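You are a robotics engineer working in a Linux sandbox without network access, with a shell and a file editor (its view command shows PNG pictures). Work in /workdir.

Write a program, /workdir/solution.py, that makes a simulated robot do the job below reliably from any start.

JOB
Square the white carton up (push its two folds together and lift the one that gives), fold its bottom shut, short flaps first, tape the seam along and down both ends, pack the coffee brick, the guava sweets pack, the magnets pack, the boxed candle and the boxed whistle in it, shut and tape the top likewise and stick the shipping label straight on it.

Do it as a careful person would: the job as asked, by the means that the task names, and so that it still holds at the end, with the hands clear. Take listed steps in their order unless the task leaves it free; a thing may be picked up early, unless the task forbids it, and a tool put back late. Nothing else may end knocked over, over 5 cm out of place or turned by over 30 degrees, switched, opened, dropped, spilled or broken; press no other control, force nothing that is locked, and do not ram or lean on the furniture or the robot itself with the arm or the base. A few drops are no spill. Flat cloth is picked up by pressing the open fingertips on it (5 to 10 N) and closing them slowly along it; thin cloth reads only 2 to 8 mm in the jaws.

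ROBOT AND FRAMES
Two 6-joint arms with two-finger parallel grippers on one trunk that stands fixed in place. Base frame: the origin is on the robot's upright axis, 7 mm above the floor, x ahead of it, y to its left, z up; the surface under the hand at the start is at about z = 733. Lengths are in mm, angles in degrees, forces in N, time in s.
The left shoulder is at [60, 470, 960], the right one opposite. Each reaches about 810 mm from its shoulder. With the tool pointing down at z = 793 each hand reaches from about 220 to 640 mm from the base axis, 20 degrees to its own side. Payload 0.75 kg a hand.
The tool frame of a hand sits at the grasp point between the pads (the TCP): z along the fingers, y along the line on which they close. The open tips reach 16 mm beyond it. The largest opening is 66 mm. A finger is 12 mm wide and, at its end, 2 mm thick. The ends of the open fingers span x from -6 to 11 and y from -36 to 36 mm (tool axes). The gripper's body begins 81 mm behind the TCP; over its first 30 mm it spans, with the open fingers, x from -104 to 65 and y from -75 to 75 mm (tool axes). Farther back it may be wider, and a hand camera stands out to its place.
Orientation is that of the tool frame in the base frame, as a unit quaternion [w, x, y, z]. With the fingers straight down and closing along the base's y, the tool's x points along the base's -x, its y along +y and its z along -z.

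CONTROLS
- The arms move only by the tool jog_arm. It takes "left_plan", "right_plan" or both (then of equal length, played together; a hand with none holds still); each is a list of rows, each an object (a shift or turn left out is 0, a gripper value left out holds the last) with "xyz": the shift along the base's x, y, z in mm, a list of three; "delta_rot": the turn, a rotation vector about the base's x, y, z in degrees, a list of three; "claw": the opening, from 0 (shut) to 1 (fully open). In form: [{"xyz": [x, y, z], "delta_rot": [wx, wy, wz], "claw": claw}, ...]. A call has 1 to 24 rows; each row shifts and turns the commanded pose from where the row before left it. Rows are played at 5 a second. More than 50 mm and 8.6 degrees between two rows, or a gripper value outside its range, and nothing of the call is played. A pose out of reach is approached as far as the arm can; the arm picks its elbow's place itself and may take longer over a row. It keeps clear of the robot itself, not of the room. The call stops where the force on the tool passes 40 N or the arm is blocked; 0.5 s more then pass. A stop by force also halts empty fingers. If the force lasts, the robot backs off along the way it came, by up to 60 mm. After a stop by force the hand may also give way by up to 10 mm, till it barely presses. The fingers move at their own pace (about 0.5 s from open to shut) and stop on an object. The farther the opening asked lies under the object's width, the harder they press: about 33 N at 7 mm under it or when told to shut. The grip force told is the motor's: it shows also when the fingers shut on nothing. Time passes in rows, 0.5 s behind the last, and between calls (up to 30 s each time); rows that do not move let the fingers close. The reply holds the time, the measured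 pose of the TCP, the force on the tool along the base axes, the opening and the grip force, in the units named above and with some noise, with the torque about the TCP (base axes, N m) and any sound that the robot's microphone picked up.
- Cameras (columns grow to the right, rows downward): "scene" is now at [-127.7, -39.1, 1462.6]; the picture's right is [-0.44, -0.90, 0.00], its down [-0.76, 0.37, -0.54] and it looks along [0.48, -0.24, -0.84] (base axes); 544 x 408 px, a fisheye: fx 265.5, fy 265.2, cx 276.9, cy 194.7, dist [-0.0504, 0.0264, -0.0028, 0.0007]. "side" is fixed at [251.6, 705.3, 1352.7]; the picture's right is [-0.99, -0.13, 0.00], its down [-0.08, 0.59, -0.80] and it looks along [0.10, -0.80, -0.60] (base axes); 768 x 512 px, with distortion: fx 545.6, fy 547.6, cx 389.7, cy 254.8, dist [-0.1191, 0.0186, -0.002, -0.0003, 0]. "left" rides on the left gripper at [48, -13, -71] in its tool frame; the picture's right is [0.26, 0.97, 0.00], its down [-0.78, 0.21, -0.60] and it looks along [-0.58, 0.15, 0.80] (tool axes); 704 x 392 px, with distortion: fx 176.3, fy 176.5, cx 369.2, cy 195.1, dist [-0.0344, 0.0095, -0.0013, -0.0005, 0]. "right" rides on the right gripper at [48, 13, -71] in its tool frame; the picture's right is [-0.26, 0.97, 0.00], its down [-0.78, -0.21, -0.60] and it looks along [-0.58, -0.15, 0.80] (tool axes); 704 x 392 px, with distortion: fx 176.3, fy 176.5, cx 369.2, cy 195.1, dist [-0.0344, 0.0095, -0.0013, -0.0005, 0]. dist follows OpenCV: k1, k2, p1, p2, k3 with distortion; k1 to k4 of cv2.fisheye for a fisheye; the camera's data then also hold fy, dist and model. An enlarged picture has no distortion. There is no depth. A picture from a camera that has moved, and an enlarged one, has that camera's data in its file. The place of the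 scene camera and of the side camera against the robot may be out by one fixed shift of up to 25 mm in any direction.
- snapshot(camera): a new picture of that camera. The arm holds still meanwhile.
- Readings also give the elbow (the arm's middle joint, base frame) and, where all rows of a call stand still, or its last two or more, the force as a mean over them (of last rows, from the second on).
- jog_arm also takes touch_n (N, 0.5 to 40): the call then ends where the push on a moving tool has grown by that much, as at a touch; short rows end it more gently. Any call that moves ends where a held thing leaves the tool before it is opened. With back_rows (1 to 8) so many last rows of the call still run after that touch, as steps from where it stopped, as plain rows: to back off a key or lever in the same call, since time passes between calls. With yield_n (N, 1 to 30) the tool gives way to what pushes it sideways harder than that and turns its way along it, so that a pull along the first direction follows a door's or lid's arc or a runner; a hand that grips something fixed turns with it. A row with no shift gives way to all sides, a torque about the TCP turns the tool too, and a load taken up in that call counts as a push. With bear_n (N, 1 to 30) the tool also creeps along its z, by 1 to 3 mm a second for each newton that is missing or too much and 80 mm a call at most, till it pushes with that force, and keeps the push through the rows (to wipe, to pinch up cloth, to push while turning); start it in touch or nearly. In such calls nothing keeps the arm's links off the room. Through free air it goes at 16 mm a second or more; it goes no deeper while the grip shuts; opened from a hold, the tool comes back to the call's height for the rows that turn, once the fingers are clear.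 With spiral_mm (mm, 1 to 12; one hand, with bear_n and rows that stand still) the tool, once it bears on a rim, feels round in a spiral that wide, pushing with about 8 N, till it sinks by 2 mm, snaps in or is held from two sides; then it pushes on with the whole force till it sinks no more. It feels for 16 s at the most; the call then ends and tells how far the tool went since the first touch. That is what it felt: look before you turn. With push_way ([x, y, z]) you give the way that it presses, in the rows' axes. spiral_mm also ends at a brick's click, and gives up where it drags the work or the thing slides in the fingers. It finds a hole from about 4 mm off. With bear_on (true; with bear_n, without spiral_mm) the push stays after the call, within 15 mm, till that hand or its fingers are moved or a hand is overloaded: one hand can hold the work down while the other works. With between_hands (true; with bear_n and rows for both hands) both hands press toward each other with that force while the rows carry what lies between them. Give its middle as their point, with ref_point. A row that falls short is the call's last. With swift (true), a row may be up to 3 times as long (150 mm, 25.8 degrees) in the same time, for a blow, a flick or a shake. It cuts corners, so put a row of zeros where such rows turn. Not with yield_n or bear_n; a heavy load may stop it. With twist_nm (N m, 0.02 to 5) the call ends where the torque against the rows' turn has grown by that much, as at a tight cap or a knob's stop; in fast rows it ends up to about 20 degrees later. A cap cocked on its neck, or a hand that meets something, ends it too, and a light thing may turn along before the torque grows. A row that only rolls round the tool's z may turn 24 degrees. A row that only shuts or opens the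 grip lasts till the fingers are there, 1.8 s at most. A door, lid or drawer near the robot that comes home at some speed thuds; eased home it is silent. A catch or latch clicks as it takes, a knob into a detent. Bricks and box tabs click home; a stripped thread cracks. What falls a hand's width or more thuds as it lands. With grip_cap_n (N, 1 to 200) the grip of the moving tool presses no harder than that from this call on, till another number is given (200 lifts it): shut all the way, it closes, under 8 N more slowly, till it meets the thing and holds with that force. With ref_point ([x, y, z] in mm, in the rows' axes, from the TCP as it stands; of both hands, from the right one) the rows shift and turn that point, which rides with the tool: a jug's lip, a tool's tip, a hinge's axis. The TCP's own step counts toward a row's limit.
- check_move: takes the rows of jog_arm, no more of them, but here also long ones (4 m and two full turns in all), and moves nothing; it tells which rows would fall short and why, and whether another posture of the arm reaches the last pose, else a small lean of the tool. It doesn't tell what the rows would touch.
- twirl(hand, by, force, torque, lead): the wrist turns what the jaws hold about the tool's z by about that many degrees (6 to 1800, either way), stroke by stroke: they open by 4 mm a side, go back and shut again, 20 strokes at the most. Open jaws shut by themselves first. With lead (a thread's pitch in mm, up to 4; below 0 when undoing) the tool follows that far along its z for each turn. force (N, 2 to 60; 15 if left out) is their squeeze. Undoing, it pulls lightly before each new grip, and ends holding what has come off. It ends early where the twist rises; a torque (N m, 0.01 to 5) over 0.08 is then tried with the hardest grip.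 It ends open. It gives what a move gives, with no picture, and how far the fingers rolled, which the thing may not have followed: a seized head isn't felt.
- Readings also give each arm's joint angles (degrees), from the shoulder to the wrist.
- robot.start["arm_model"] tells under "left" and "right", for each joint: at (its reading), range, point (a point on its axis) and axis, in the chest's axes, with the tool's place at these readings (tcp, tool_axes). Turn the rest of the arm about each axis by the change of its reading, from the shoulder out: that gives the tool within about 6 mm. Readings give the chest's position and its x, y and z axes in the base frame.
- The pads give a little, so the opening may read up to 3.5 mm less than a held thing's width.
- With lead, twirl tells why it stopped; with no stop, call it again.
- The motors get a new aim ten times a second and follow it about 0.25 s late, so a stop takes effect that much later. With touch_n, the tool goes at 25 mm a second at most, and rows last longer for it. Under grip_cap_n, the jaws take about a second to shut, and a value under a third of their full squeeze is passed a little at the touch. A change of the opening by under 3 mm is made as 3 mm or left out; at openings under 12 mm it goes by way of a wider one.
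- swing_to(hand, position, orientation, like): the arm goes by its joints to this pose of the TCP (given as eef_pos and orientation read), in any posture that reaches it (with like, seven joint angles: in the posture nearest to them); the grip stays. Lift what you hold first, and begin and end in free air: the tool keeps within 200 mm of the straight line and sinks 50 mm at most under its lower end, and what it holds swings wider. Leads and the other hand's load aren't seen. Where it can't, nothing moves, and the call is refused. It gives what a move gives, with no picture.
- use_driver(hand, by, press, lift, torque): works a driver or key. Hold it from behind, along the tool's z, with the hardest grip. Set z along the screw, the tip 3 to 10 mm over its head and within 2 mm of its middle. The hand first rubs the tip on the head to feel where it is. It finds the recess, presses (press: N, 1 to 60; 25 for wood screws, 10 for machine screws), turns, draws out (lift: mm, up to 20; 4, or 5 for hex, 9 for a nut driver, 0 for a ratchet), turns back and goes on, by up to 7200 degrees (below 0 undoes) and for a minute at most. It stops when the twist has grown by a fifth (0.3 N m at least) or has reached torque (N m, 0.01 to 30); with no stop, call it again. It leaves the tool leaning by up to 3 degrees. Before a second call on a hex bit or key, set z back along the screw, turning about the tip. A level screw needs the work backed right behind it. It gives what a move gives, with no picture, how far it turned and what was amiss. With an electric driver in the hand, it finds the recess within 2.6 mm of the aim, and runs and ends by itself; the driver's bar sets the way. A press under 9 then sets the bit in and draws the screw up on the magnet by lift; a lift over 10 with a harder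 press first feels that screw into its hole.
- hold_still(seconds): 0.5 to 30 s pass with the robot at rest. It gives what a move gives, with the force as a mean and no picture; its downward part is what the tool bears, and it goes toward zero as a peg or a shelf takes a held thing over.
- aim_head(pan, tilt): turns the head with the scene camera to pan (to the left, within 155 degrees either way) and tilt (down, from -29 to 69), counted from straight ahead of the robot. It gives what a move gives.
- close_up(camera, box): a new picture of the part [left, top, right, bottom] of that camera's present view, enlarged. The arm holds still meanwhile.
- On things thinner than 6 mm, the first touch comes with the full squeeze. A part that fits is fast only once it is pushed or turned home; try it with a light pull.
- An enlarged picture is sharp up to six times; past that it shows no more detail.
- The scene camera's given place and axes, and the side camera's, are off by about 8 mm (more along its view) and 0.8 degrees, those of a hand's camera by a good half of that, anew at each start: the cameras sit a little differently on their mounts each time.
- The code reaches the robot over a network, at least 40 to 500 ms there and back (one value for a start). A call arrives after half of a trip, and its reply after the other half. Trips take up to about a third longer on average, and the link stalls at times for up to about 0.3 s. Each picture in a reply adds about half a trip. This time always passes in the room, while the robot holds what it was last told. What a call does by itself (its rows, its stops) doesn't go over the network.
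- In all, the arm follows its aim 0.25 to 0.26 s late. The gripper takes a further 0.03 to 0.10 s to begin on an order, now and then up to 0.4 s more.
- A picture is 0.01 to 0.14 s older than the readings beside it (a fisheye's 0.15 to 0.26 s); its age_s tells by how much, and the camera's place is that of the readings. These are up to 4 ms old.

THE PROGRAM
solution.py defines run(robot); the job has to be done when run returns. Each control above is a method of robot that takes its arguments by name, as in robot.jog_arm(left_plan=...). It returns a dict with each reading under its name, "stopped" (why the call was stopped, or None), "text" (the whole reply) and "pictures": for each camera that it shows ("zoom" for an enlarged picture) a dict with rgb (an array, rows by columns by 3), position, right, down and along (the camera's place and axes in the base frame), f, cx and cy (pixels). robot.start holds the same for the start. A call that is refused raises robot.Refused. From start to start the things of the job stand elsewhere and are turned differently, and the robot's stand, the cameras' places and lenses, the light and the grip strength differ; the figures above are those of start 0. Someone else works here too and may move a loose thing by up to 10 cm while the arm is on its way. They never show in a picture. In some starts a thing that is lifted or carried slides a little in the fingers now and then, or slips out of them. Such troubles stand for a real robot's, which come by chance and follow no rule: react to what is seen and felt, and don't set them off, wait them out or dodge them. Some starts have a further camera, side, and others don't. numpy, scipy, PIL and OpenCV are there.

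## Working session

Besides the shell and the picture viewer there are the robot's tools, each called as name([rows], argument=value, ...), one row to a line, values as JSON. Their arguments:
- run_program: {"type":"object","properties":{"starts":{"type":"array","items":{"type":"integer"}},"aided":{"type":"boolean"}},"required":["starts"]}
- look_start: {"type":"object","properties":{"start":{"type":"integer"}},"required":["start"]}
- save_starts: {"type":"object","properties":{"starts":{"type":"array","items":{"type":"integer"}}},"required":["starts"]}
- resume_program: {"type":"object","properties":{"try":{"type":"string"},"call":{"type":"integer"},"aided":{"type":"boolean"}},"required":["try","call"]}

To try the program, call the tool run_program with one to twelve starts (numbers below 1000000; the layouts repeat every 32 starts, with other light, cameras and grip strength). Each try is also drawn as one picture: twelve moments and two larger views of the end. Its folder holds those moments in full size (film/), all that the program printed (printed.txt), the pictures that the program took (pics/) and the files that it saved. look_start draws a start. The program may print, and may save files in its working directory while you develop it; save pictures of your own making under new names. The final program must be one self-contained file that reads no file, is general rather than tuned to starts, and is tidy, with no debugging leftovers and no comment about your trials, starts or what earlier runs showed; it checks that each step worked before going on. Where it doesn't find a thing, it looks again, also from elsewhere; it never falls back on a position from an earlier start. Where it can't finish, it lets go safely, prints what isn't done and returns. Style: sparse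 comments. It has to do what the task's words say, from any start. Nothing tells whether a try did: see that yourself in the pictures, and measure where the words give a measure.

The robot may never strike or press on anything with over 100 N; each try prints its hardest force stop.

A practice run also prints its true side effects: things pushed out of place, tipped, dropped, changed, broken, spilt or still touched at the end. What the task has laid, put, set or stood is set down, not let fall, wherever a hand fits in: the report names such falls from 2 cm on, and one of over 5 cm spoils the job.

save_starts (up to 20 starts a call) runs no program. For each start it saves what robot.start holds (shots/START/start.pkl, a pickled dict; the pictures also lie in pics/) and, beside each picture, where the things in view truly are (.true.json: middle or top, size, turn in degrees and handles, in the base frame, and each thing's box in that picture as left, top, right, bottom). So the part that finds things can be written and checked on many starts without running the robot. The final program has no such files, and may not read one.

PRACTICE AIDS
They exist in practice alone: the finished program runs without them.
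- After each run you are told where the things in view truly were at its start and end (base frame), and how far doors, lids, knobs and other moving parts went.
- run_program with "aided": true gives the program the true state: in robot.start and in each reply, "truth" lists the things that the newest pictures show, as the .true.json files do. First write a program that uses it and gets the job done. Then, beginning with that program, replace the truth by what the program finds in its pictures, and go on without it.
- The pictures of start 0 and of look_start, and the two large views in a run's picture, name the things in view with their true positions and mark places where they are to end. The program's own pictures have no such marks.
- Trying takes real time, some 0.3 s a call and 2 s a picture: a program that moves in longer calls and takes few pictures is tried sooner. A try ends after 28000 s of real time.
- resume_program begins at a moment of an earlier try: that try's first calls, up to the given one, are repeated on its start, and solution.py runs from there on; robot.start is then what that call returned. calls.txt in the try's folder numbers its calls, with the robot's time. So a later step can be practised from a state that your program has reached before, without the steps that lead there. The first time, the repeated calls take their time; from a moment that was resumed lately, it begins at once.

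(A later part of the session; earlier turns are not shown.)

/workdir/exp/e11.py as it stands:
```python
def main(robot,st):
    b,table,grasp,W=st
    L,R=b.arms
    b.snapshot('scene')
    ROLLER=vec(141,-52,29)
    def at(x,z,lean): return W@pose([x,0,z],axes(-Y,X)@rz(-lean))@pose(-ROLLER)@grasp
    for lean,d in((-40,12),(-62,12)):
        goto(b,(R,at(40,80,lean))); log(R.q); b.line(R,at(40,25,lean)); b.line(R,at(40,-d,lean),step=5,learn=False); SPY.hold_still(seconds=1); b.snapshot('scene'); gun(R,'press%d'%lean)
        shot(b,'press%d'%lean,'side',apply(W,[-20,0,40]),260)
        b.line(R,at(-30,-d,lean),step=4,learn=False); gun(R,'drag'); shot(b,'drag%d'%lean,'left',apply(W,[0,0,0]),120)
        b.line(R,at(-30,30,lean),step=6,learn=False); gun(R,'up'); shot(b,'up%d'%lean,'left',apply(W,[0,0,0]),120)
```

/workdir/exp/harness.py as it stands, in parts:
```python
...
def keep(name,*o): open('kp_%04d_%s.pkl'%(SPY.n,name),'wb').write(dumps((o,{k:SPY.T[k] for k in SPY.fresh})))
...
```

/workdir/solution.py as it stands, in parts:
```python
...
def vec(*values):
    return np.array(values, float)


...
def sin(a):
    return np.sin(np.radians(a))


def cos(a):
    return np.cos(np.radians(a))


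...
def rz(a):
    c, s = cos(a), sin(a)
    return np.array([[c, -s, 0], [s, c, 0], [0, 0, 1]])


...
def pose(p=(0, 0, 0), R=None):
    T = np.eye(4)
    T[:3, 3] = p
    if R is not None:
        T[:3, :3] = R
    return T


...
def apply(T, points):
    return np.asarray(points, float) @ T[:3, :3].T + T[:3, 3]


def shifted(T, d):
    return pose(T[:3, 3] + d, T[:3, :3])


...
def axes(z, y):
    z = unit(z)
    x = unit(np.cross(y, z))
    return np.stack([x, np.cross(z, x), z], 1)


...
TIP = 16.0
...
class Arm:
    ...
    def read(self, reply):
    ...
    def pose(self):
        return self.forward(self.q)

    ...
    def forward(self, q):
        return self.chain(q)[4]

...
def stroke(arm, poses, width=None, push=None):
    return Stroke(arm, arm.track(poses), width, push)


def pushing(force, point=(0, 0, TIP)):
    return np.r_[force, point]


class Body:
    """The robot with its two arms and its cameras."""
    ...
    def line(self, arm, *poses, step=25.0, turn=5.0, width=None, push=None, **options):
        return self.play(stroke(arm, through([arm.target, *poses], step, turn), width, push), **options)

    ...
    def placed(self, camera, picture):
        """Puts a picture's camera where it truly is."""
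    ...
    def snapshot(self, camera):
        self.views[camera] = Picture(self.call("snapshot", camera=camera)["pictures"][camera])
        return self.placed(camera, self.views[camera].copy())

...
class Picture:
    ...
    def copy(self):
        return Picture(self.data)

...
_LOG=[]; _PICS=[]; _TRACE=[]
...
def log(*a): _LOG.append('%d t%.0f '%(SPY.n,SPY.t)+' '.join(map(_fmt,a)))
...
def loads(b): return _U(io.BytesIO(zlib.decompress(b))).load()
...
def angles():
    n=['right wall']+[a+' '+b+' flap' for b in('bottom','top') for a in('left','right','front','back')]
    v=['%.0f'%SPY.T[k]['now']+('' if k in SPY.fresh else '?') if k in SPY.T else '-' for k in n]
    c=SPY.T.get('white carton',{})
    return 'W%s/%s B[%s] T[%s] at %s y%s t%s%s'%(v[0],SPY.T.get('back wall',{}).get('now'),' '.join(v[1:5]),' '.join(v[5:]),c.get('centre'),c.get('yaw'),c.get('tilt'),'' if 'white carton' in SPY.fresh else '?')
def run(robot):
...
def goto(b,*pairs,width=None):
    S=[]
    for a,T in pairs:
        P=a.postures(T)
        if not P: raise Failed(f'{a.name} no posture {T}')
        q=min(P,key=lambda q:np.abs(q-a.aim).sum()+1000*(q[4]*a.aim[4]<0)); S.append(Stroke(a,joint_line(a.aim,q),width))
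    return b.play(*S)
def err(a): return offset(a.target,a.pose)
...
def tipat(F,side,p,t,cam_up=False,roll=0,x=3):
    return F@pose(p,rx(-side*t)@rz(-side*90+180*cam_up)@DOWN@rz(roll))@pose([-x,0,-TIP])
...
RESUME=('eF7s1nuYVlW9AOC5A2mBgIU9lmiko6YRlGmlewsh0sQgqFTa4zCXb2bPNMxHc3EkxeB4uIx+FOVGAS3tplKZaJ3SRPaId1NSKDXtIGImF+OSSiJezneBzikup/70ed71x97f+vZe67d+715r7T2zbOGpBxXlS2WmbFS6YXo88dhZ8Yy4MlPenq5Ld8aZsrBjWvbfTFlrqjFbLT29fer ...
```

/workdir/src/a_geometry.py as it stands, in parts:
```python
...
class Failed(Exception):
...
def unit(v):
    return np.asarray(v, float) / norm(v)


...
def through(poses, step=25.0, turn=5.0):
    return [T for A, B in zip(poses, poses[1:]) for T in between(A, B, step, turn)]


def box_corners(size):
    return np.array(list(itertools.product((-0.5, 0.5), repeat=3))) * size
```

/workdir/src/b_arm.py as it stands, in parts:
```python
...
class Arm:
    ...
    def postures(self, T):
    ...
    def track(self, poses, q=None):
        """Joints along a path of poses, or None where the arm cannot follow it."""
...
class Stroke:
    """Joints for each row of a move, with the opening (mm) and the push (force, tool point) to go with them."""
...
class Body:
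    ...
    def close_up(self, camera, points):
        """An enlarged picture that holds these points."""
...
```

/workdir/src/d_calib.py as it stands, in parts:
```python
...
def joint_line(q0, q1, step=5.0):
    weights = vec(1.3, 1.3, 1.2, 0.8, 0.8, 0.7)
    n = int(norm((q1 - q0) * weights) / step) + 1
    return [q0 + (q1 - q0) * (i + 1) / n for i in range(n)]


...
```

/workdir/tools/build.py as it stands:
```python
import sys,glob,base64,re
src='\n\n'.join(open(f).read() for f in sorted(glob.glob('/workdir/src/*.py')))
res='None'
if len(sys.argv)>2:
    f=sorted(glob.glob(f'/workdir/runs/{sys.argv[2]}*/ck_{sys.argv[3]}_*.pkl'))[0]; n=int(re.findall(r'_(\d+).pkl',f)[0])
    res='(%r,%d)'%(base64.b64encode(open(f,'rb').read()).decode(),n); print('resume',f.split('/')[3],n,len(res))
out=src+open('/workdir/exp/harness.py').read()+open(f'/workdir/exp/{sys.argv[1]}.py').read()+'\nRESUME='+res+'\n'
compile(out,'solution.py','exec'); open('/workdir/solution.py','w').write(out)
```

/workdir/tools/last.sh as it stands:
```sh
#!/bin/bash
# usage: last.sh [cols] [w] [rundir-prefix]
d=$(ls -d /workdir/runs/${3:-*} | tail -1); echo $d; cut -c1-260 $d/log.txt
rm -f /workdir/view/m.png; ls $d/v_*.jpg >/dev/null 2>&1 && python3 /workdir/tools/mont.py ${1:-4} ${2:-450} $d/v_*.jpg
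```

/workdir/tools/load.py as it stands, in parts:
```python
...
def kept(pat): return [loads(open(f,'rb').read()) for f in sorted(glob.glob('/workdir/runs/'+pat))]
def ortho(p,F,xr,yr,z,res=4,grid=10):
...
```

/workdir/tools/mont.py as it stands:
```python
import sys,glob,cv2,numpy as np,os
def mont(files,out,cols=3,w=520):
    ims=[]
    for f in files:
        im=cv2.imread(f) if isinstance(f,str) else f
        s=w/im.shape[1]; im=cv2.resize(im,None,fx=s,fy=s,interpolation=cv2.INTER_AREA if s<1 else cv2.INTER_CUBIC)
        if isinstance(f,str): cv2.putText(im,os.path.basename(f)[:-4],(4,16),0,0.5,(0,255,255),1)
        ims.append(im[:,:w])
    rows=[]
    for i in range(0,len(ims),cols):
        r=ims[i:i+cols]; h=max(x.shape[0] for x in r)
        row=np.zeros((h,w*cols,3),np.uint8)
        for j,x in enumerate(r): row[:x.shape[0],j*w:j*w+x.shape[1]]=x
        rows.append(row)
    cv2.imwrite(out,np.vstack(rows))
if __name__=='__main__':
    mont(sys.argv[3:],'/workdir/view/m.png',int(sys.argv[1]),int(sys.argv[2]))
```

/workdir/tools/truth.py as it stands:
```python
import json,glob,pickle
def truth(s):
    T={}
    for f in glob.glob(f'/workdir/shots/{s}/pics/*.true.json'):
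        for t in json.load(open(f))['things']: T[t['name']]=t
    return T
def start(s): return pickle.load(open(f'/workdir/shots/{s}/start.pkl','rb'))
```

```bash
cd /workdir && tools/last.sh 3 600
```

```text
/workdir/runs/021_start1
50 t97 [ 58.6  20.6  94.7 120.1  -4.1  15.8]
50 t97 
 line 672, in main|goto(b,(R,at(40,80,lean))); log(R.q); b.line(R,at(40,25,lean)); b.line(R,at(40,-d,lean),step=5,learn=False); S|
 line 334, in line|return self.play(stroke(arm, through([arm.target, *poses], step, turn), width, push), **options)|
 line 269, in stroke|return Stroke(arm, arm.track(poses), width, push)|
 line 257, in __init__|raise Failed(f"the {arm.name} arm does not reach")|<run_path>.Failed: the right arm does not reach
50 t97 END real 10
```

View /workdir/view/m.png

```text
The path /workdir/view/m.png does not exist. Please provide a valid path.
```

```bash
cd /workdir && sed -i 's/    ROLLER=vec/    W=W@pose([0,-110,0],rz(-35))\n    ROLLER=vec/' exp/e11.py && python3 tools/build.py e11 015 above
```

```text
resume 015_start1 48 27783
```

resume_program(try="015_start1", call=48, aided=true)

```text
start 1: the program ran to its end; ended at 137 s after 24 calls; force stops 0; side effects: order carton left is still touched; order carton left bottom is still touched; order gun is still touched; picture: runs/022_start1/film.png
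truly, at the start (base frame, mm): white carton middle [433.0, -7.0, 745.0], turned -100.0 degrees; coffee brick middle [365.0, 309.0, 761.0], turned -56.0 degrees; white carton inside top [389.0, 1.0, 831.0], turned -100.0 degrees; guava sweets pack middle [524.0, 325.0, 758.0], turned 149.0 degrees; magnets pack middle [521.0, 165.0, 755.0], turned 177.0 degrees; boxed candle middle [633.0, 269.0, 762.0], turned 73.0 degrees; boxed whistle middle [641.0, 83.0, 760.0], turned -138.0 degrees; shipping label middle [708.0, -240.0, 818.0], turned -105.0 degrees; white carton back bottom flap middle [311.0, -158.0, 754.0], turned to 0.0 degrees (shut 90.0, open 0.0); white carton left bottom flap middle [350.0, 43.0, 752.0], turned to 0.0 degrees (shut 90.0, open 0.0); white carton right bottom flap middle [309.0, -193.0, 748.0], turned to -0.0 degrees (shut 90.0, open 0.0); white carton left wall middle [438.0, 28.0, 752.0], turned to 2.0 degrees (shut 90.0, open 0.0); white carton front bottom flap middle [340.0, 9.0, 745.0], turned to 0.0 degrees (shut 90.0, open 0.0); white carton back wall middle [404.0, -174.0, 754.0], turned to 178.0 degrees (shut 90.0, open 0.0); white carton right wall middle [398.0, -209.0, 748.0], turned to 2.0 degrees (shut 90.0, open 0.0); white carton left top flap middle [527.0, 13.0, 752.0], turned to 0.0 degrees (shut 90.0, open 0.0)
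truly, at the end (base frame, mm): white carton middle [434.0, -8.0, 745.0], turned -100.0 degrees; coffee brick middle [365.0, 309.0, 761.0], turned -56.0 degrees; white carton inside top [390.0, 0.0, 831.0], turned -100.0 degrees; guava sweets pack middle [524.0, 325.0, 758.0], turned 149.0 degrees; magnets pack middle [521.0, 165.0, 755.0], turned 177.0 degrees; boxed candle middle [633.0, 269.0, 762.0], turned 73.0 degrees; boxed whistle middle [641.0, 83.0, 760.0], turned -138.0 degrees; shipping label middle [708.0, -240.0, 818.0], turned -105.0 degrees; white carton left wall middle [440.0, 27.0, 751.0], turned to 2.0 degrees (shut 90.0, open 0.0); red tape gun middle [332.0, 3.0, 894.0], turned -45.0 degrees; white carton left bottom flap middle [351.0, 42.0, 751.0], turned to 0.2 degrees (shut 90.0, open 0.0); white carton left top flap middle [528.0, 12.0, 751.0], turned to 0.0 degrees (shut 90.0, open 0.0); white carton front bottom flap middle [341.0, 8.0, 745.0], turned to 0.0 degrees (shut 90.0, open 0.0); white carton front top flap middle [526.0, -23.0, 745.0], turned to 0.0 degrees (shut 90.0, open 0.0); white carton back bottom flap middle [313.0, -160.0, 754.0], turned to 0.0 degrees (shut 90.0, open 0.0); white carton back wall middle [406.0, -175.0, 755.0], turned to 178.0 degrees (shut 90.0, open 0.0)
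truly, parts that move: white carton back bottom flap turns from 90 (shut) to 0 (open) degrees: 0 at the start, 0 to 0 on the way, 0 at the end; white carton left bottom flap turns from 90 (shut) to 0 (open) degrees: 0 at the start, 0 to 0.2 on the way, 0.2 at the end; white carton right bottom flap turns from 90 (shut) to 0 (open) degrees: -0 at the start, -0 to -0 on the way, -0 at the end; white carton left wall turns from 90 (shut) to 0 (open) degrees: 2 at the start, 2 to 2 on the way, 2 at the end; white carton front bottom flap turns from 90 (shut) to 0 (open) degrees: 0 at the start, 0 to 0 on the way, 0 at the end; white carton back wall turns from 90 (shut) to 0 (open) degrees: 178 at the start, 178 to 178 on the way, 178 at the end; white carton right wall turns from 90 (shut) to 0 (open) degrees: 2 at the start, 2 to 2 on the way, 2 at the end; white carton left top flap turns from 90 (shut) to 0 (open) degrees: 0 at the start, 0 to 0 on the way, 0 at the end
```

```bash
cd /workdir && tools/last.sh 3 600
```

```text
/workdir/runs/022_start1
53 t111 [  66.8   15.7  102.   -79.2   41.8 -123.7]
57 t116 press-40 gun [-49.9  20.1  20.8] [ 27.9  -5.5 -29.3] w 21.60 err [ 0.1  3.7  9.9 -0.9 -1.5  1.4] F [0.4 1.2 3.4]
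59 t120 drag gun [-50.2  20.4  20.3] [ 26.8  -6.1 -28.4] w 21.80 err [ 3.1  2.1  8.5 -1.  -1.8  0.8] F [-1.3 -6.5  1.5]
61 t123 up gun [-49.7  18.3  23.3] [ 24.9  -4.9 -30.3] w 21.80 err [ 1.2  1.7 -5.9 -0.3 -0.2 -0. ] F [ 0.4  0.2 -7.7]
63 t125 [  76.9   29.    96.4  -91.    60.4 -124.1]
67 t130 press-62 gun [-50.5  19.2  23.3] [ 24.9  -4.2 -30.3] w 21.80 err [ 0.2  2.3  5.6 -1.3 -1.2  0.6] F [-2.1 -4.7  2.3]
69 t134 drag gun [-50.7  18.3  23.5] [ 23.3  -5.9 -30.1] w 21.80 err [ 1.9  1.7  4.7 -1.  -1.2  0.5] F [-0.5 -7.   1.4]
71 t137 up gun [-49.2  18.4  24.5] [ 23.5  -6.1 -31.3] w 21.80 err [  0.7  -0.6 -11.1  -1.   -0.2  -0. ] F [ 0.3  4.3 -8.5]
72 t137 END real 72
```

View /workdir/view/m.png

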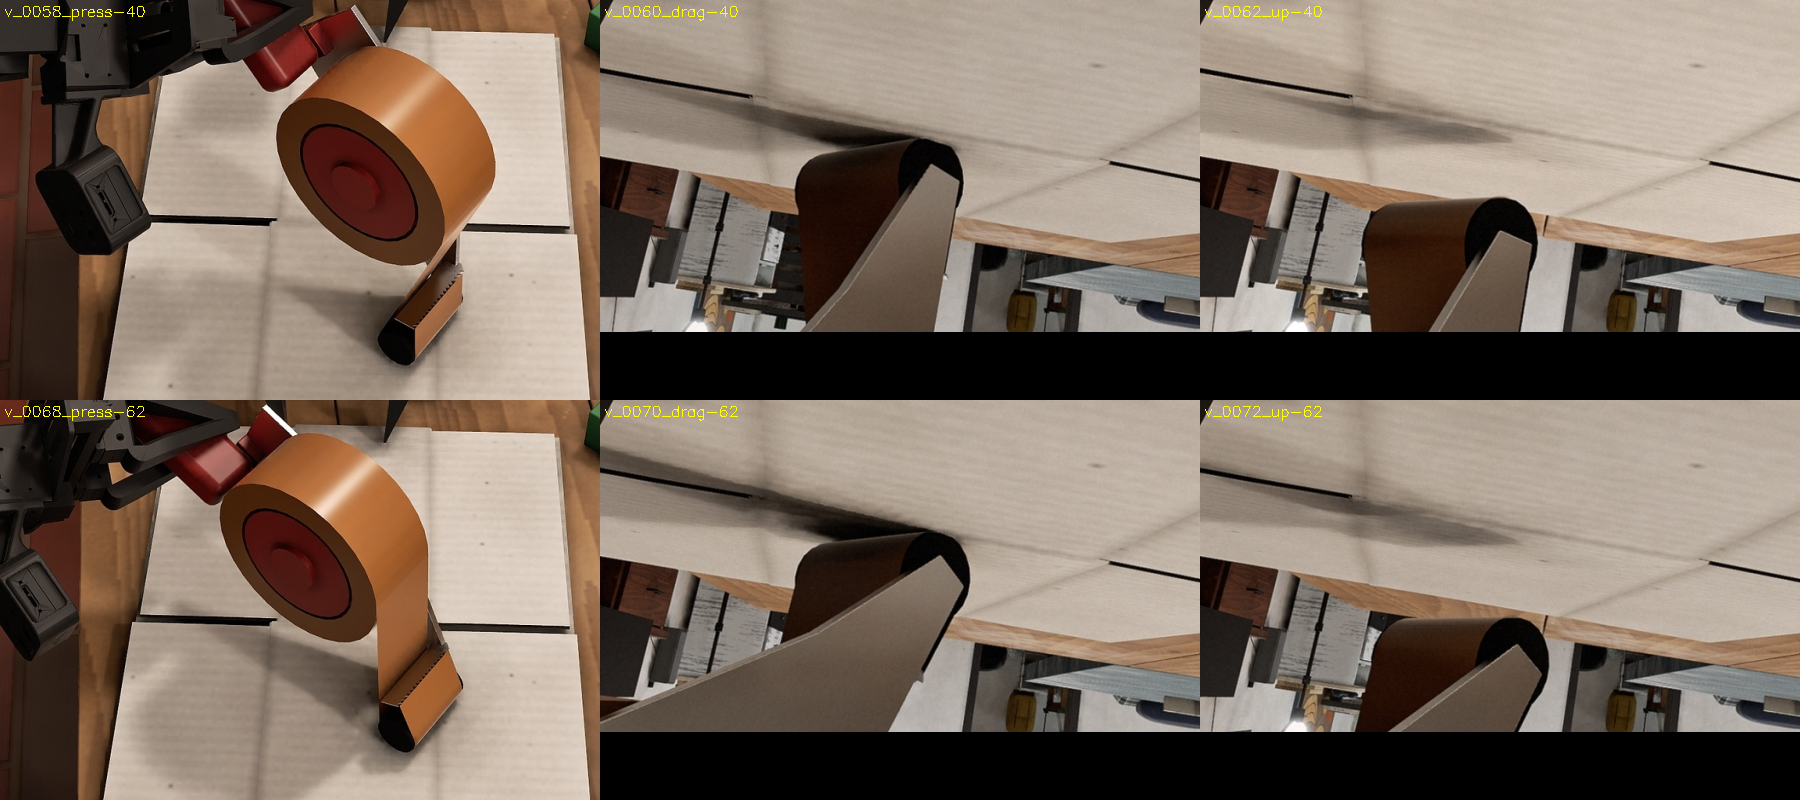

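```bash
cd /workdir && cat > tools/dry.py <<'EOF'
# runs solution.py's main from its checkpoint on a robot that follows perfectly
import sys,traceback
G={'__name__':'__main__'}
G=globals()
exec(compile(open('/workdir/solution.py').read(),'solution.py','exec'),G)
class Fake:
    n=0;t=0;fresh=set();Refused=KeyError
    def __getattr__(s,k): return lambda **kw:{'stopped':None}
SPY=Fake(); state,SPY.T=loads(base64.b64decode(RESUME[0]))
def _call(self,control,**kw):
    SPY.n+=1
    for a in self.arms:
        a.read_q=a.aim-a.error; a.read_pose=a.forward(a.read_q)
    return {'stopped':None}
Body.call=_call
Body.snapshot=lambda s,c: s.placed(c,s.views[c].copy())
Body.close_up=lambda s,c,p: s.placed(c,s.views[c].copy())
shot=keep=checkpoint=lambda *a,**k:None
_play=Body.play
def play(self,*S,**kw):
    if '-v' in sys.argv:
        for s in S:
            q=np.array(s.joints); print(SPY.n,s.arm.name[0],len(q),q[-1].round(),'min|q4| %.0f'%np.abs(q[:,4]).min())
    return _play(self,*S,**kw)
Body.play=play
try: main(SPY,state); print('dry ok',SPY.n,'calls')
except Exception:
    print(''.join(l[:200] for l in traceback.format_exc().splitlines(True)[3:] if l.strip()[:1] not in '~^')); print(_LOG[-1:]); open('/workdir/solution.py','w').write('def run(robot): print("dry run failed")\nraise SystemExit\n(')
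EOF
cat > exp/e12.py <<'EOF'
def main(robot,st):
    b,table,F=st
    L,R=b.arms; mid=apply(F,[0,0,80])
    b.snapshot('scene')
    def rep(t): log(t,angles(),err(L)[:3],err(R)[:3],L.force,R.force)
    def v(a,back=0):
        s=25; d=s*cos(a/2)-4*sin(a/2)-back
        return tipat(F,-1,[0,-120-170*cos(a)+d*cos(a/2),4+170*sin(a)-d*sin(a/2)],90-a/2,roll=90)
    b.play(stroke(R,[v(90)]*3,push=[pushing(F[:3,:3]@vec(0,1,-k)) for k in(14,18,22)])); rep('press')
    c=SPY.T['white carton']; G=pose([*c['centre'][:2],F[2,3]],rz(c['yaw']+90))
    def fl(a,off=0): # left bottom flap, hinge x=-50.5,y=120
        return G@pose([-50.5,120,70],rz(a))@pose([-70,4+off,0],rz(-a*.45))@pose(R=axes([0,-1,-.4],X))@pose([-3,0,-TIP],rz(0))@pose(R=rz(90))
    goto(b,(L,shifted(fl(0,35),100*Z)),width=0); b.line(L,fl(0,25)); log(L.q)
    a0=0
    for a in (45,70,90,105,120,135):
        b.play(stroke(L,[fl(t) for t in np.linspace(a0,a,(a-a0)//4)]),learn=False); a0=a;  b.snapshot('scene'); rep('fold %d'%a)
        if a in(90,135): shot(b,'f%d'%a,'left')
    b.play(stroke(L,[fl(t,5) for t in np.linspace(a,20,20)]),learn=False); shot(b,'r%d'%a,'left'); rep('back')
    b.line(R,v(90,20),v(70,60),step=5); b.snapshot('scene'); rep('released'); shot(b,'rel','scene',mid,500)
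EOF
python3 tools/build.py e12 020 hold && python3 tools/dry.py -v
```

```text
resume 020_start1 61 27599
0 r 3 [ 33.  17. 107.  59.  37.  -1.] min|q4| 37
1 l 37 [ 17.  18. 122.  80.  70. 133.] min|q4| 63
3 l 5 [ 18.  35. 121.  87.  67. 116.] min|q4| 67
4 l 11 [ 38.  33. 129. 135.  55. 104.] min|q4| 55
5 l 6 [ 46.  33. 127. 160.  50.  97.] min|q4| 50
  File "solution.py", line 680, in main
    b.play(stroke(L,[fl(t) for t in np.linspace(a0,a,(a-a0)//4)]),learn=False); a0=a;  b.snapshot('scene'); rep('fold %d'%a)
  File "solution.py", line 269, in stroke
    return Stroke(arm, arm.track(poses), width, push)
  File "solution.py", line 257, in __init__
    raise Failed(f"the {arm.name} arm does not reach")
Failed: the left arm does not reach

['6 t0 fold 70 W93?/87.0 B[0? 0? 0? 0?] T[0? -0? 0? 0?] at [437.0, -2.0, 745.0] y-101.0 t0? [0. 0. 0.] [0. 0. 0.] [ 6.1 -2.7 -3.3] [-2.5 -3.4 11.7]']
```

```bash
cd /workdir && cat >> exp/harness.py <<'EOF'
def branch(a,poses):
    P=[q for q in a.postures(poses[0]) if a.track(through(poses) or poses,q) is not None]
    if not P: raise Failed(f'{a.name} no branch {[np.round(a.postures(T)) for T in poses]}')
    return min(P,key=lambda q:np.abs(q-a.aim).sum())
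def enter(b,*pairs,width=None):
    return b.play(*[Stroke(a,joint_line(a.aim,branch(a,P)),width) for a,P in pairs])
EOF
python3 - <<'EOF'
s=open('exp/e12.py').read()
s=s.replace("goto(b,(L,shifted(fl(0,35),100*Z)),width=0); b.line(L,fl(0,25))","b.line(L,shifted(L.target,vec(0,40,100))); enter(b,(L,[shifted(fl(0,75),150*Z),fl(0,25),fl(45),fl(90),fl(135)]),width=0); b.line(L,fl(0,25))")
open('exp/e12.py','w').write(s)
EOF
python3 tools/build.py e12 020 hold && python3 tools/dry.py -v
```

```text
resume 020_start1 61 27599
0 r 3 [ 33.  17. 107.  59.  37.  -1.] min|q4| 37
1 l 5 [   9.   24.   93.   53.   73. -112.] min|q4| 64
2 l 38 [  10.   11.  121. -107.  -77.  -39.] min|q4| 2
4 l 7 [ 18.  35. 121. -93. -67. -64.] min|q4| 67
5 l 11 [ 38.  33. 129. -45. -55. -76.] min|q4| 55
6 l 6 [ 46.  33. 127. -20. -50. -83.] min|q4| 50
7 l 5 [ 51.  34. 124.  -1. -46. -90.] min|q4| 46
8 l 3 [ 53.  36. 120.  14. -44. -96.] min|q4| 44
9 l 3 [  55.   37.  116.   28.  -44. -103.] min|q4| 44
10 l 3 [  57.   38.  113.   41.  -44. -110.] min|q4| 44
11 l 20 [ 28.  33. 127. -71. -60. -70.] min|q4| 44
12 r 23 [ 16.   7. 124.  75.  50. -27.] min|q4| 38
dry ok 13 calls
```

resume_program(try="020_start1", call=61, aided=true)

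```text
start 1: the program ran to its end; ended at 147 s after 25 calls; force stops 0; side effects: order carton right is still touched; picture: runs/023_start1/film.png
truly, at the start (base frame, mm): white carton middle [433.0, -7.0, 745.0], turned -100.0 degrees; coffee brick middle [365.0, 309.0, 761.0], turned -56.0 degrees; white carton inside top [389.0, 1.0, 831.0], turned -100.0 degrees; guava sweets pack middle [524.0, 325.0, 758.0], turned 149.0 degrees; magnets pack middle [521.0, 165.0, 755.0], turned 177.0 degrees; boxed candle middle [633.0, 269.0, 762.0], turned 73.0 degrees; boxed whistle middle [641.0, 83.0, 760.0], turned -138.0 degrees; shipping label middle [708.0, -240.0, 818.0], turned -105.0 degrees; white carton back bottom flap middle [311.0, -158.0, 754.0], turned to 0.0 degrees (shut 90.0, open 0.0); white carton left bottom flap middle [350.0, 43.0, 752.0], turned to 0.0 degrees (shut 90.0, open 0.0); white carton right bottom flap middle [309.0, -193.0, 748.0], turned to -0.0 degrees (shut 90.0, open 0.0); white carton left wall middle [438.0, 28.0, 752.0], turned to 2.0 degrees (shut 90.0, open 0.0); white carton front bottom flap middle [340.0, 9.0, 745.0], turned to 0.0 degrees (shut 90.0, open 0.0); white carton back wall middle [404.0, -174.0, 754.0], turned to 178.0 degrees (shut 90.0, open 0.0); white carton right wall middle [398.0, -209.0, 748.0], turned to 2.0 degrees (shut 90.0, open 0.0); white carton left top flap middle [527.0, 13.0, 752.0], turned to 0.0 degrees (shut 90.0, open 0.0)
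truly, at the end (base frame, mm): white carton middle [467.0, -7.0, 745.0], turned -116.0 degrees; coffee brick middle [365.0, 309.0, 761.0], turned -56.0 degrees; guava sweets pack middle [524.0, 325.0, 758.0], turned 149.0 degrees; magnets pack middle [519.0, 182.0, 755.0], turned 173.0 degrees; boxed candle middle [633.0, 269.0, 762.0], turned 73.0 degrees; boxed whistle middle [655.0, 79.0, 760.0], turned -124.0 degrees; shipping label middle [708.0, -240.0, 818.0], turned -105.0 degrees; white carton right wall middle [413.0, -122.0, 832.0], turned to 86.0 degrees (shut 90.0, open 0.0); white carton left bottom flap middle [435.0, 104.0, 830.0], turned to 44.1 degrees (shut 90.0, open 0.0); white carton back wall middle [463.0, -18.0, 918.0], turned to 94.0 degrees (shut 90.0, open 0.0); white carton right top flap middle [494.0, -161.0, 831.0], turned to -0.0 degrees (shut 90.0, open 0.0); white carton right bottom flap middle [331.0, -83.0, 832.0], turned to 0.0 degrees (shut 90.0, open 0.0); white carton front bottom flap middle [383.0, 34.0, 745.0], turned to -0.8 degrees (shut 90.0, open 0.0); white carton back top flap middle [548.0, -58.0, 918.0], turned to 0.0 degrees (shut 90.0, open 0.0); white carton back bottom flap middle [378.0, 23.0, 920.0], turned to -1.3 degrees (shut 90.0, open 0.0); white carton left wall middle [518.0, 98.0, 832.0], turned to 86.0 degrees (shut 90.0, open 0.0)
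truly, parts that move: white carton back bottom flap turns from 90 (shut) to 0 (open) degrees: 0 at the start, -5.6 to 0 on the way, -1.3 at the end; white carton left bottom flap turns from 90 (shut) to 0 (open) degrees: 0 at the start, 0 to 83.8 on the way, 44.1 at the end; white carton right bottom flap turns from 90 (shut) to 0 (open) degrees: -0 at the start, -0 to -0 on the way, 0 at the end; white carton left wall turns from 90 (shut) to 0 (open) degrees: 2 at the start, 2 to 93 on the way, 86 at the end; white carton front bottom flap turns from 90 (shut) to 0 (open) degrees: 0 at the start, -0.8 to 0.1 on the way, -0.8 at the end; white carton back wall turns from 90 (shut) to 0 (open) degrees: 178 at the start, 87 to 178 on the way, 94 at the end; white carton right wall turns from 90 (shut) to 0 (open) degrees: 2 at the start, 2 to 93 on the way, 86 at the end; white carton left top flap turns from 90 (shut) to 0 (open) degrees: 0 at the start, 0 to 0 on the way, 0 at the end
```

```bash
cd /workdir && tools/last.sh 2 700
```

```text
/workdir/runs/023_start1
63 t116 press W90/89.9 B[0 0 0? 0] T[0 -0 0? 0] at [436.0, -2.0, 745.0] y-101.0 t0 [-2.8  1.6 -3.6] [-0.  -5.2 -1. ] [ 6.1 -1.6 -3.7] [ 6.4  0.7 15.7]
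67 t129 [ 18.2  35.1 121.  -93.2 -67.3 -64.2]
69 t132 fold 45 W90/90.0 B[45 0 0 0] T[0? -0 0? 0] at [436.0, -2.0, 745.0] y-101.0 t0 [-2.6  2.1 -3.9] [-0.1 -5.5 -1. ] [ 1.   2.8 -4.9] [ 5.4  0.3 15.2]
71 t134 fold 70 W87/93.1 B[59 0 -1 -1] T[0? -0 0? 0] at [444.0, -4.0, 745.0] y-102.0 t0 [ 0.8  9.4 -6.2] [  4.3 -13.1  -0.5] [-9.8 20.9  3.6] [ 4.8 -8.8 18.3]
73 t136 fold 90 W88/92.1 B[68 0 0 -4] T[0? -0 0? 0] at [457.0, -11.0, 745.0] y-108.0 t0 [-2.1  1.8 -4.6] [  4.5 -13.7  -1.2] [-6.4  6.8  1.7] [ 6.  -4.4 16.6]
76 t137 fold 105 W88/92.0 B[76 0 0 -5] T[0? -0 0 0] at [458.0, -12.0, 745.0] y-110.0 t0 [-3.6  1.9 -4.8] [  4.2 -13.5  -1.3] [-5.8  6.9  2.6] [ 5.5 -4.1 15.4]
78 t139 fold 120 W88/91.8 B[80 0 0 -5] T[0? -0 0 0] at [465.0, -14.0, 745.0] y-113.0 t0 [-2.4  1.9 -5. ] [  3.7 -12.8  -1.2] [-5.3  7.4  1.8] [ 4.5 -4.6 15.3]
80 t140 fold 135 W88/91.8 B[84 0 0 -6] T[0? -0 0 0] at [470.0, -15.0, 745.0] y-116.0 t0 [-2.3  0.9 -4.4] [  3.3 -12.4  -1.2] [-5.   6.2  2. ] [ 4.7 -4.1 14.7]
83 t145 back W88/91.8 B[44 0 0 -1] T[0? -0 0 0] at [469.0, -15.0, 745.0] y-116.0 t0 [-0.1 -0.1  0. ] [  3.2 -12.4  -1.3] [-3.7  1.6  2.8] [ 4.7 -3.8 16.4]
84 t147 TEXT ['stopped in row 3 (right hand): the held thing left the tool; the commanded pose is now the measured one']
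85 t147 released W86/94.0 B[44 0 -1 -1] T[0? -0 0 0] at [467.0, -7.0, 745.0] y-116.0 t0 [ 0.2  0.  -0.1] [0. 0. 0.] [-2.   0.2  1. ] [-0.4 -0.9 -0.2]
86 t147 END real 45
```

View /workdir/view/m.png

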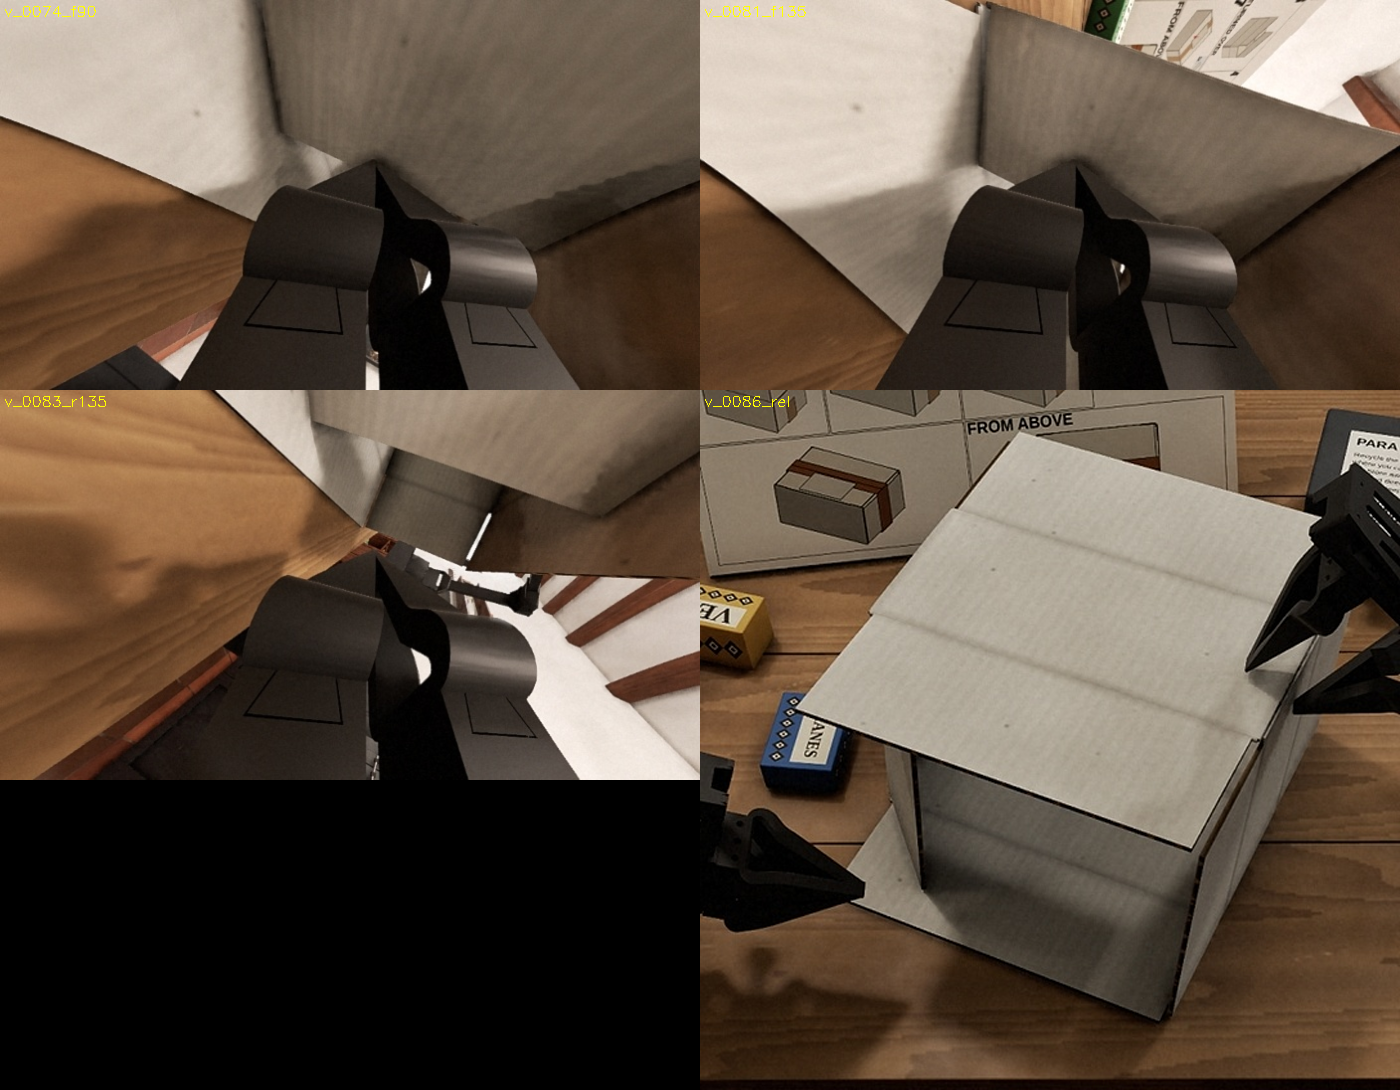

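```bash
cd /workdir && cat > exp/e13.py <<'EOF'
def main(robot,st):
    b,table=st
    L,R=b.arms
    SPY.aim_head(pan=15,tilt=42); SPY.hold_still(seconds=1)
    eye=b.snapshot('scene').eye; c=vec(330,130,1040); v=unit(c-eye)
    z=unit(np.cross(v,Z))
    for k,(Rm,w) in enumerate([(axes(z,v),66),(axes(z,v)@rz(90),66),(axes(z,v)@rz(-90),0)]):
        T=pose(c+60*z,Rm); goto(b,(L,T),width=w); SPY.hold_still(seconds=1)
        keep('hand%d'%k,b.close_up('scene',c+box_corners([170]*3)),L.pose,w)
EOF
python3 tools/build.py e13 011_start1/ cal; python3 - <<'EOF'
import re
s=open('/workdir/tools/build.py').read()
s=s.replace("f'/workdir/runs/{sys.argv[2]}*/ck_","f'/workdir/runs/{sys.argv[2]+(\"\" if \"start\" in sys.argv[2] else \"*\")}/ck_")
open('/workdir/tools/build.py','w').write(s)
EOF
python3 tools/build.py e13 011_start1 cal && python3 tools/dry.py -v
```

```text
resume 011_start1 34 27275
0 l 33 [  42.    7.  128.  140.   52. -112.] min|q4| 52
2 l 38 [ 42.   7. 128. 140.  52. 158.] min|q4| 52
4 l 26 [ 42.   7. 128. 140.  52. -22.] min|q4| 52
dry ok 6 callsTraceback (most recent call last):
  File "/workdir/tools/build.py", line 5, in <module>
    f=sorted(glob.glob(f'/workdir/runs/{sys.argv[2]}*/ck_{sys.argv[3]}_*.pkl'))[0]; n=int(re.findall(r'_(\d+).pkl',f)[0])
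      ~~~~~~~~~~~~~~~~~~~~~~~~~~~~~~~~~~~~~~~~~~~~~~~~~~~~~~~~~~~~~~~~~~~~~~~~~^^^
IndexError: list index out of range
```

resume_program(try="011_start1", call=34, aided=true)

```text
start 1: the program ran to its end; ended at 98 s after 15 calls; force stops 0; side effects: none; picture: runs/024_start1/film.png
truly, at the start (base frame, mm): white carton middle [433.0, -7.0, 745.0], turned -100.0 degrees; coffee brick middle [365.0, 309.0, 761.0], turned -56.0 degrees; white carton inside top [389.0, 1.0, 831.0], turned -100.0 degrees; guava sweets pack middle [524.0, 325.0, 758.0], turned 149.0 degrees; magnets pack middle [521.0, 165.0, 755.0], turned 177.0 degrees; boxed candle middle [633.0, 269.0, 762.0], turned 73.0 degrees; boxed whistle middle [641.0, 83.0, 760.0], turned -138.0 degrees; shipping label middle [708.0, -240.0, 818.0], turned -105.0 degrees; white carton back bottom flap middle [311.0, -158.0, 754.0], turned to 0.0 degrees (shut 90.0, open 0.0); white carton left bottom flap middle [350.0, 43.0, 752.0], turned to 0.0 degrees (shut 90.0, open 0.0); white carton right bottom flap middle [309.0, -193.0, 748.0], turned to -0.0 degrees (shut 90.0, open 0.0); white carton left wall middle [438.0, 28.0, 752.0], turned to 2.0 degrees (shut 90.0, open 0.0); white carton front bottom flap middle [340.0, 9.0, 745.0], turned to 0.0 degrees (shut 90.0, open 0.0); white carton back wall middle [404.0, -174.0, 754.0], turned to 178.0 degrees (shut 90.0, open 0.0); white carton right wall middle [398.0, -209.0, 748.0], turned to 2.0 degrees (shut 90.0, open 0.0); white carton left top flap middle [527.0, 13.0, 752.0], turned to 0.0 degrees (shut 90.0, open 0.0)
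truly, at the end (base frame, mm): white carton middle [433.0, -7.0, 745.0], turned -100.0 degrees; coffee brick middle [365.0, 309.0, 761.0], turned -56.0 degrees; white carton inside top [389.0, 1.0, 831.0], turned -100.0 degrees; guava sweets pack middle [524.0, 325.0, 758.0], turned 149.0 degrees; magnets pack middle [521.0, 165.0, 755.0], turned 177.0 degrees; boxed candle middle [633.0, 269.0, 762.0], turned 73.0 degrees; boxed whistle middle [641.0, 83.0, 760.0], turned -138.0 degrees; shipping label middle [708.0, -240.0, 818.0], turned -105.0 degrees; white carton left bottom flap middle [350.0, 43.0, 752.0], turned to 0.0 degrees (shut 90.0, open 0.0); white carton front bottom flap middle [340.0, 9.0, 745.0], turned to 0.0 degrees (shut 90.0, open 0.0); white carton left wall middle [438.0, 28.0, 752.0], turned to 2.0 degrees (shut 90.0, open 0.0); white carton left top flap middle [527.0, 13.0, 752.0], turned to 0.0 degrees (shut 90.0, open 0.0); white carton front top flap middle [525.0, -22.0, 745.0], turned to 0.0 degrees (shut 90.0, open 0.0); white carton back bottom flap middle [311.0, -158.0, 754.0], turned to 0.0 degrees (shut 90.0, open 0.0); white carton back wall middle [404.0, -174.0, 754.0], turned to 178.0 degrees (shut 90.0, open 0.0); white carton right bottom flap middle [309.0, -193.0, 748.0], turned to -0.0 degrees (shut 90.0, open 0.0)
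truly, parts that move: white carton back bottom flap turns from 90 (shut) to 0 (open) degrees: 0 at the start, 0 to 0 on the way, 0 at the end; white carton left bottom flap turns from 90 (shut) to 0 (open) degrees: 0 at the start, 0 to 0 on the way, 0 at the end; white carton right bottom flap turns from 90 (shut) to 0 (open) degrees: -0 at the start, -0 to -0 on the way, -0 at the end; white carton left wall turns from 90 (shut) to 0 (open) degrees: 2 at the start, 2 to 2 on the way, 2 at the end; white carton front bottom flap turns from 90 (shut) to 0 (open) degrees: 0 at the start, 0 to 0 on the way, 0 at the end; white carton back wall turns from 90 (shut) to 0 (open) degrees: 178 at the start, 178 to 178 on the way, 178 at the end; white carton right wall turns from 90 (shut) to 0 (open) degrees: 2 at the start, 2 to 2 on the way, 2 at the end; white carton left top flap turns from 90 (shut) to 0 (open) degrees: 0 at the start, 0 to 0 on the way, 0 at the end
```

```bash
cd /workdir && cat > tools/an8.py <<'EOF'
exec(open('/workdir/tools/load.py').read())
ims=[]
for k,((p,T,w),_) in enumerate(kept('024*/kp*hand*')):
    F=T@pose(R=np.stack([Z,X,Y],1) if k==0 else np.stack([Z,Y,-X],1))
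    ims.append(ortho(p,F,(-220,30),(-120,100),0,res=3))
cv2.imwrite('/workdir/view/m.png',np.vstack([np.hstack(ims[:2]),np.hstack([ims[2],0*ims[2]])]))
EOF
python3 tools/an8.py
```

```text
(no output)
```

View /workdir/view/m.png

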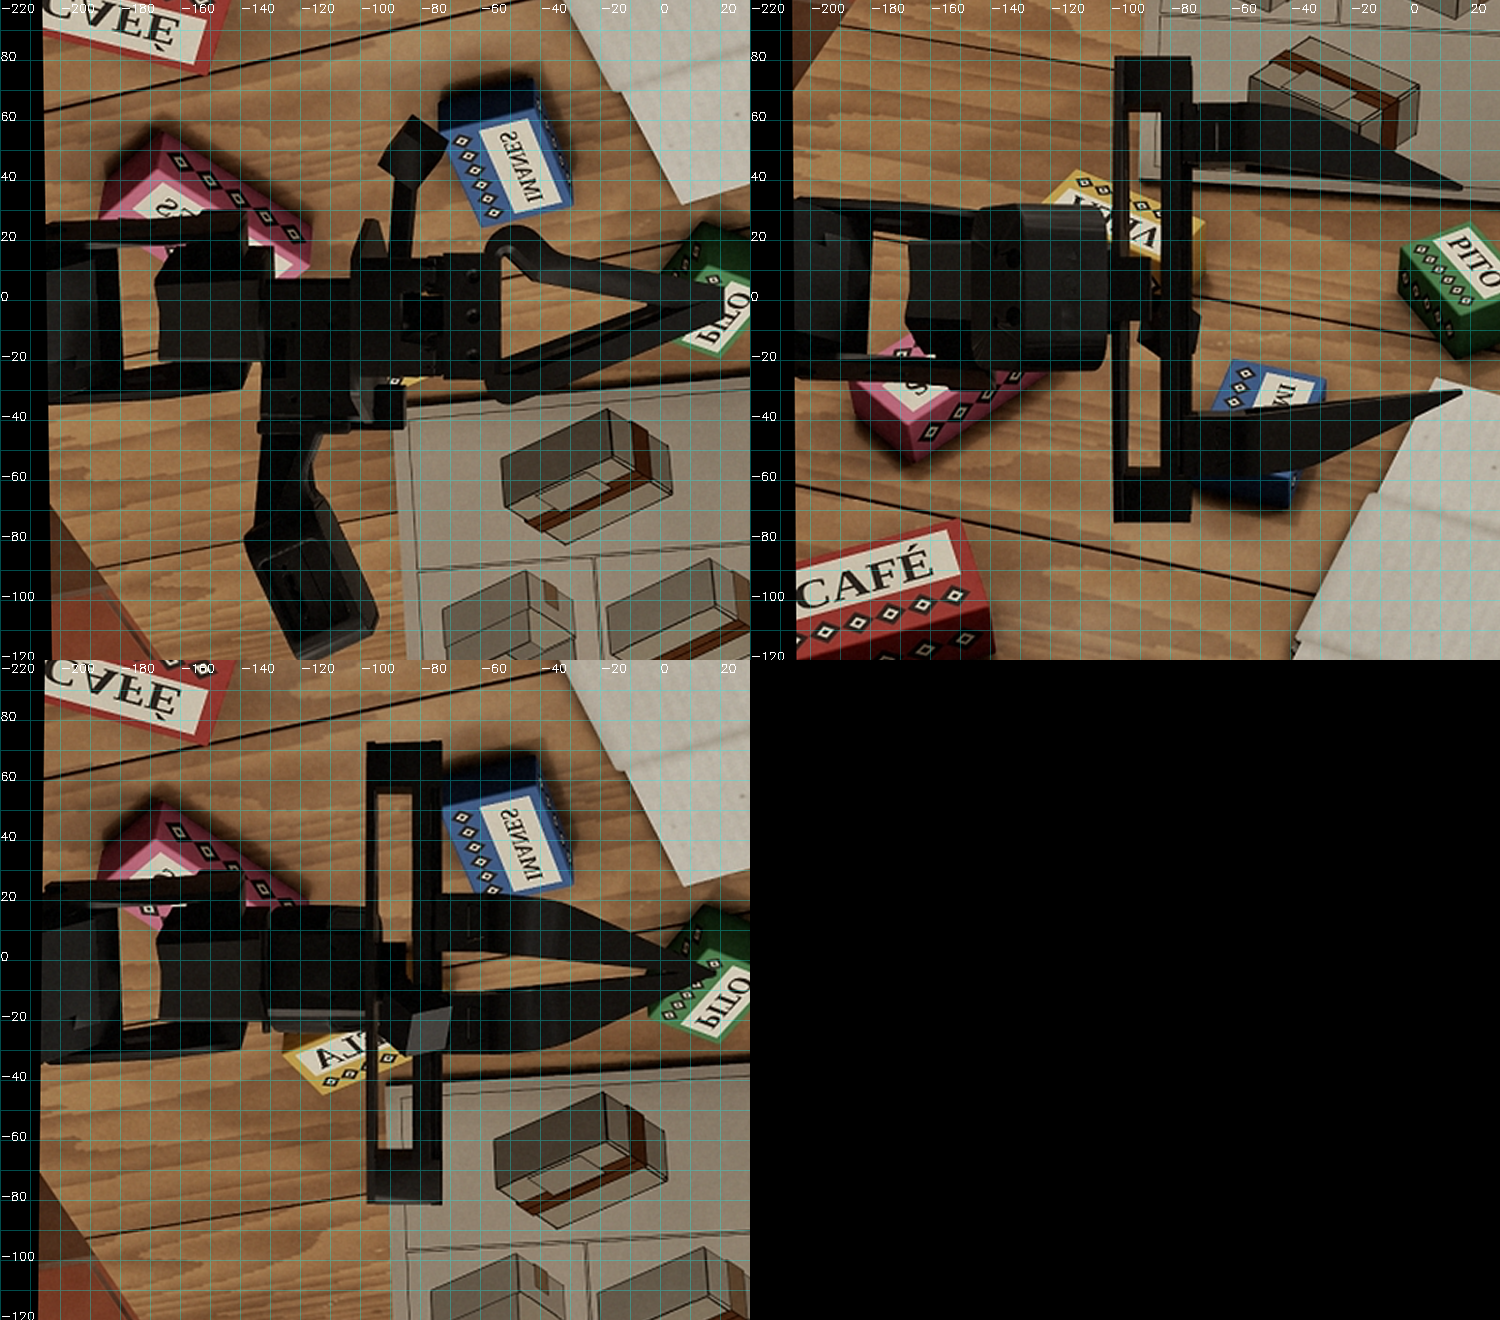

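```bash
cd /workdir && cat > tools/layouts.py <<'EOF'
exec(open('/workdir/tools/load.py').read())
def rect(c,yaw,x0,x1,y0,y1): return apply(pose([c[0],c[1],0],rz(yaw)),[[x0,y0,0],[x1,y0,0],[x1,y1,0],[x0,y1,0]])
k=.19
def px(P): return np.int32(np.c_[(560-P[:,1])*k,(860-P[:,0])*k])
ims=[]
for s in range(32):
    T=truth(s); im=np.full((int(760*k),int(1260*k),3),255,np.uint8)
    for x in range(200,900,200): cv2.polylines(im,[px(vec([x,-900],[x,900]))],0,(220,220,220))
    for y in range(-600,600,200): cv2.polylines(im,[px(vec([0,y],[900,y]))],0,(220,220,220) if y else (150,150,150))
    for n,t in T.items():
        if n=='white carton': cv2.polylines(im,[px(rect(t['centre'],t['yaw']+90,-136,136,-294,124))],1,(0,0,0))
        elif n=='shipping label': cv2.fillPoly(im,[px(rect(t['centre'],t['yaw']+90,-32,88,-60,60))],(60,60,60)); cv2.polylines(im,[px(rect(t['centre'],t['yaw']+90,-57,57,-38,38))],1,(255,0,0))
        elif n=='red tape gun':
            for r in((-152,-20,-28,-6),(-18,90,-46,62),(90,153,-64,-27)): cv2.fillPoly(im,[px(rect(t['centre'],t['yaw'],*r))],(0,0,255))
        elif 'carton' not in n: a,b=t['size'][:2]; cv2.fillPoly(im,[px(rect(t['centre'],t['yaw'],-a/2,a/2,-b/2,b/2))],(0,160,0))
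    cv2.putText(im,str(s),(2,12),0,.45,(0,0,0)); im[-1]=0; im[:,-1]=0; ims.append(im)
cv2.imwrite('/workdir/view/m.png',np.vstack([np.hstack(ims[i:i+8]) for i in range(0,32,8)]))
EOF
python3 tools/layouts.py
```

```text
(no output)
```

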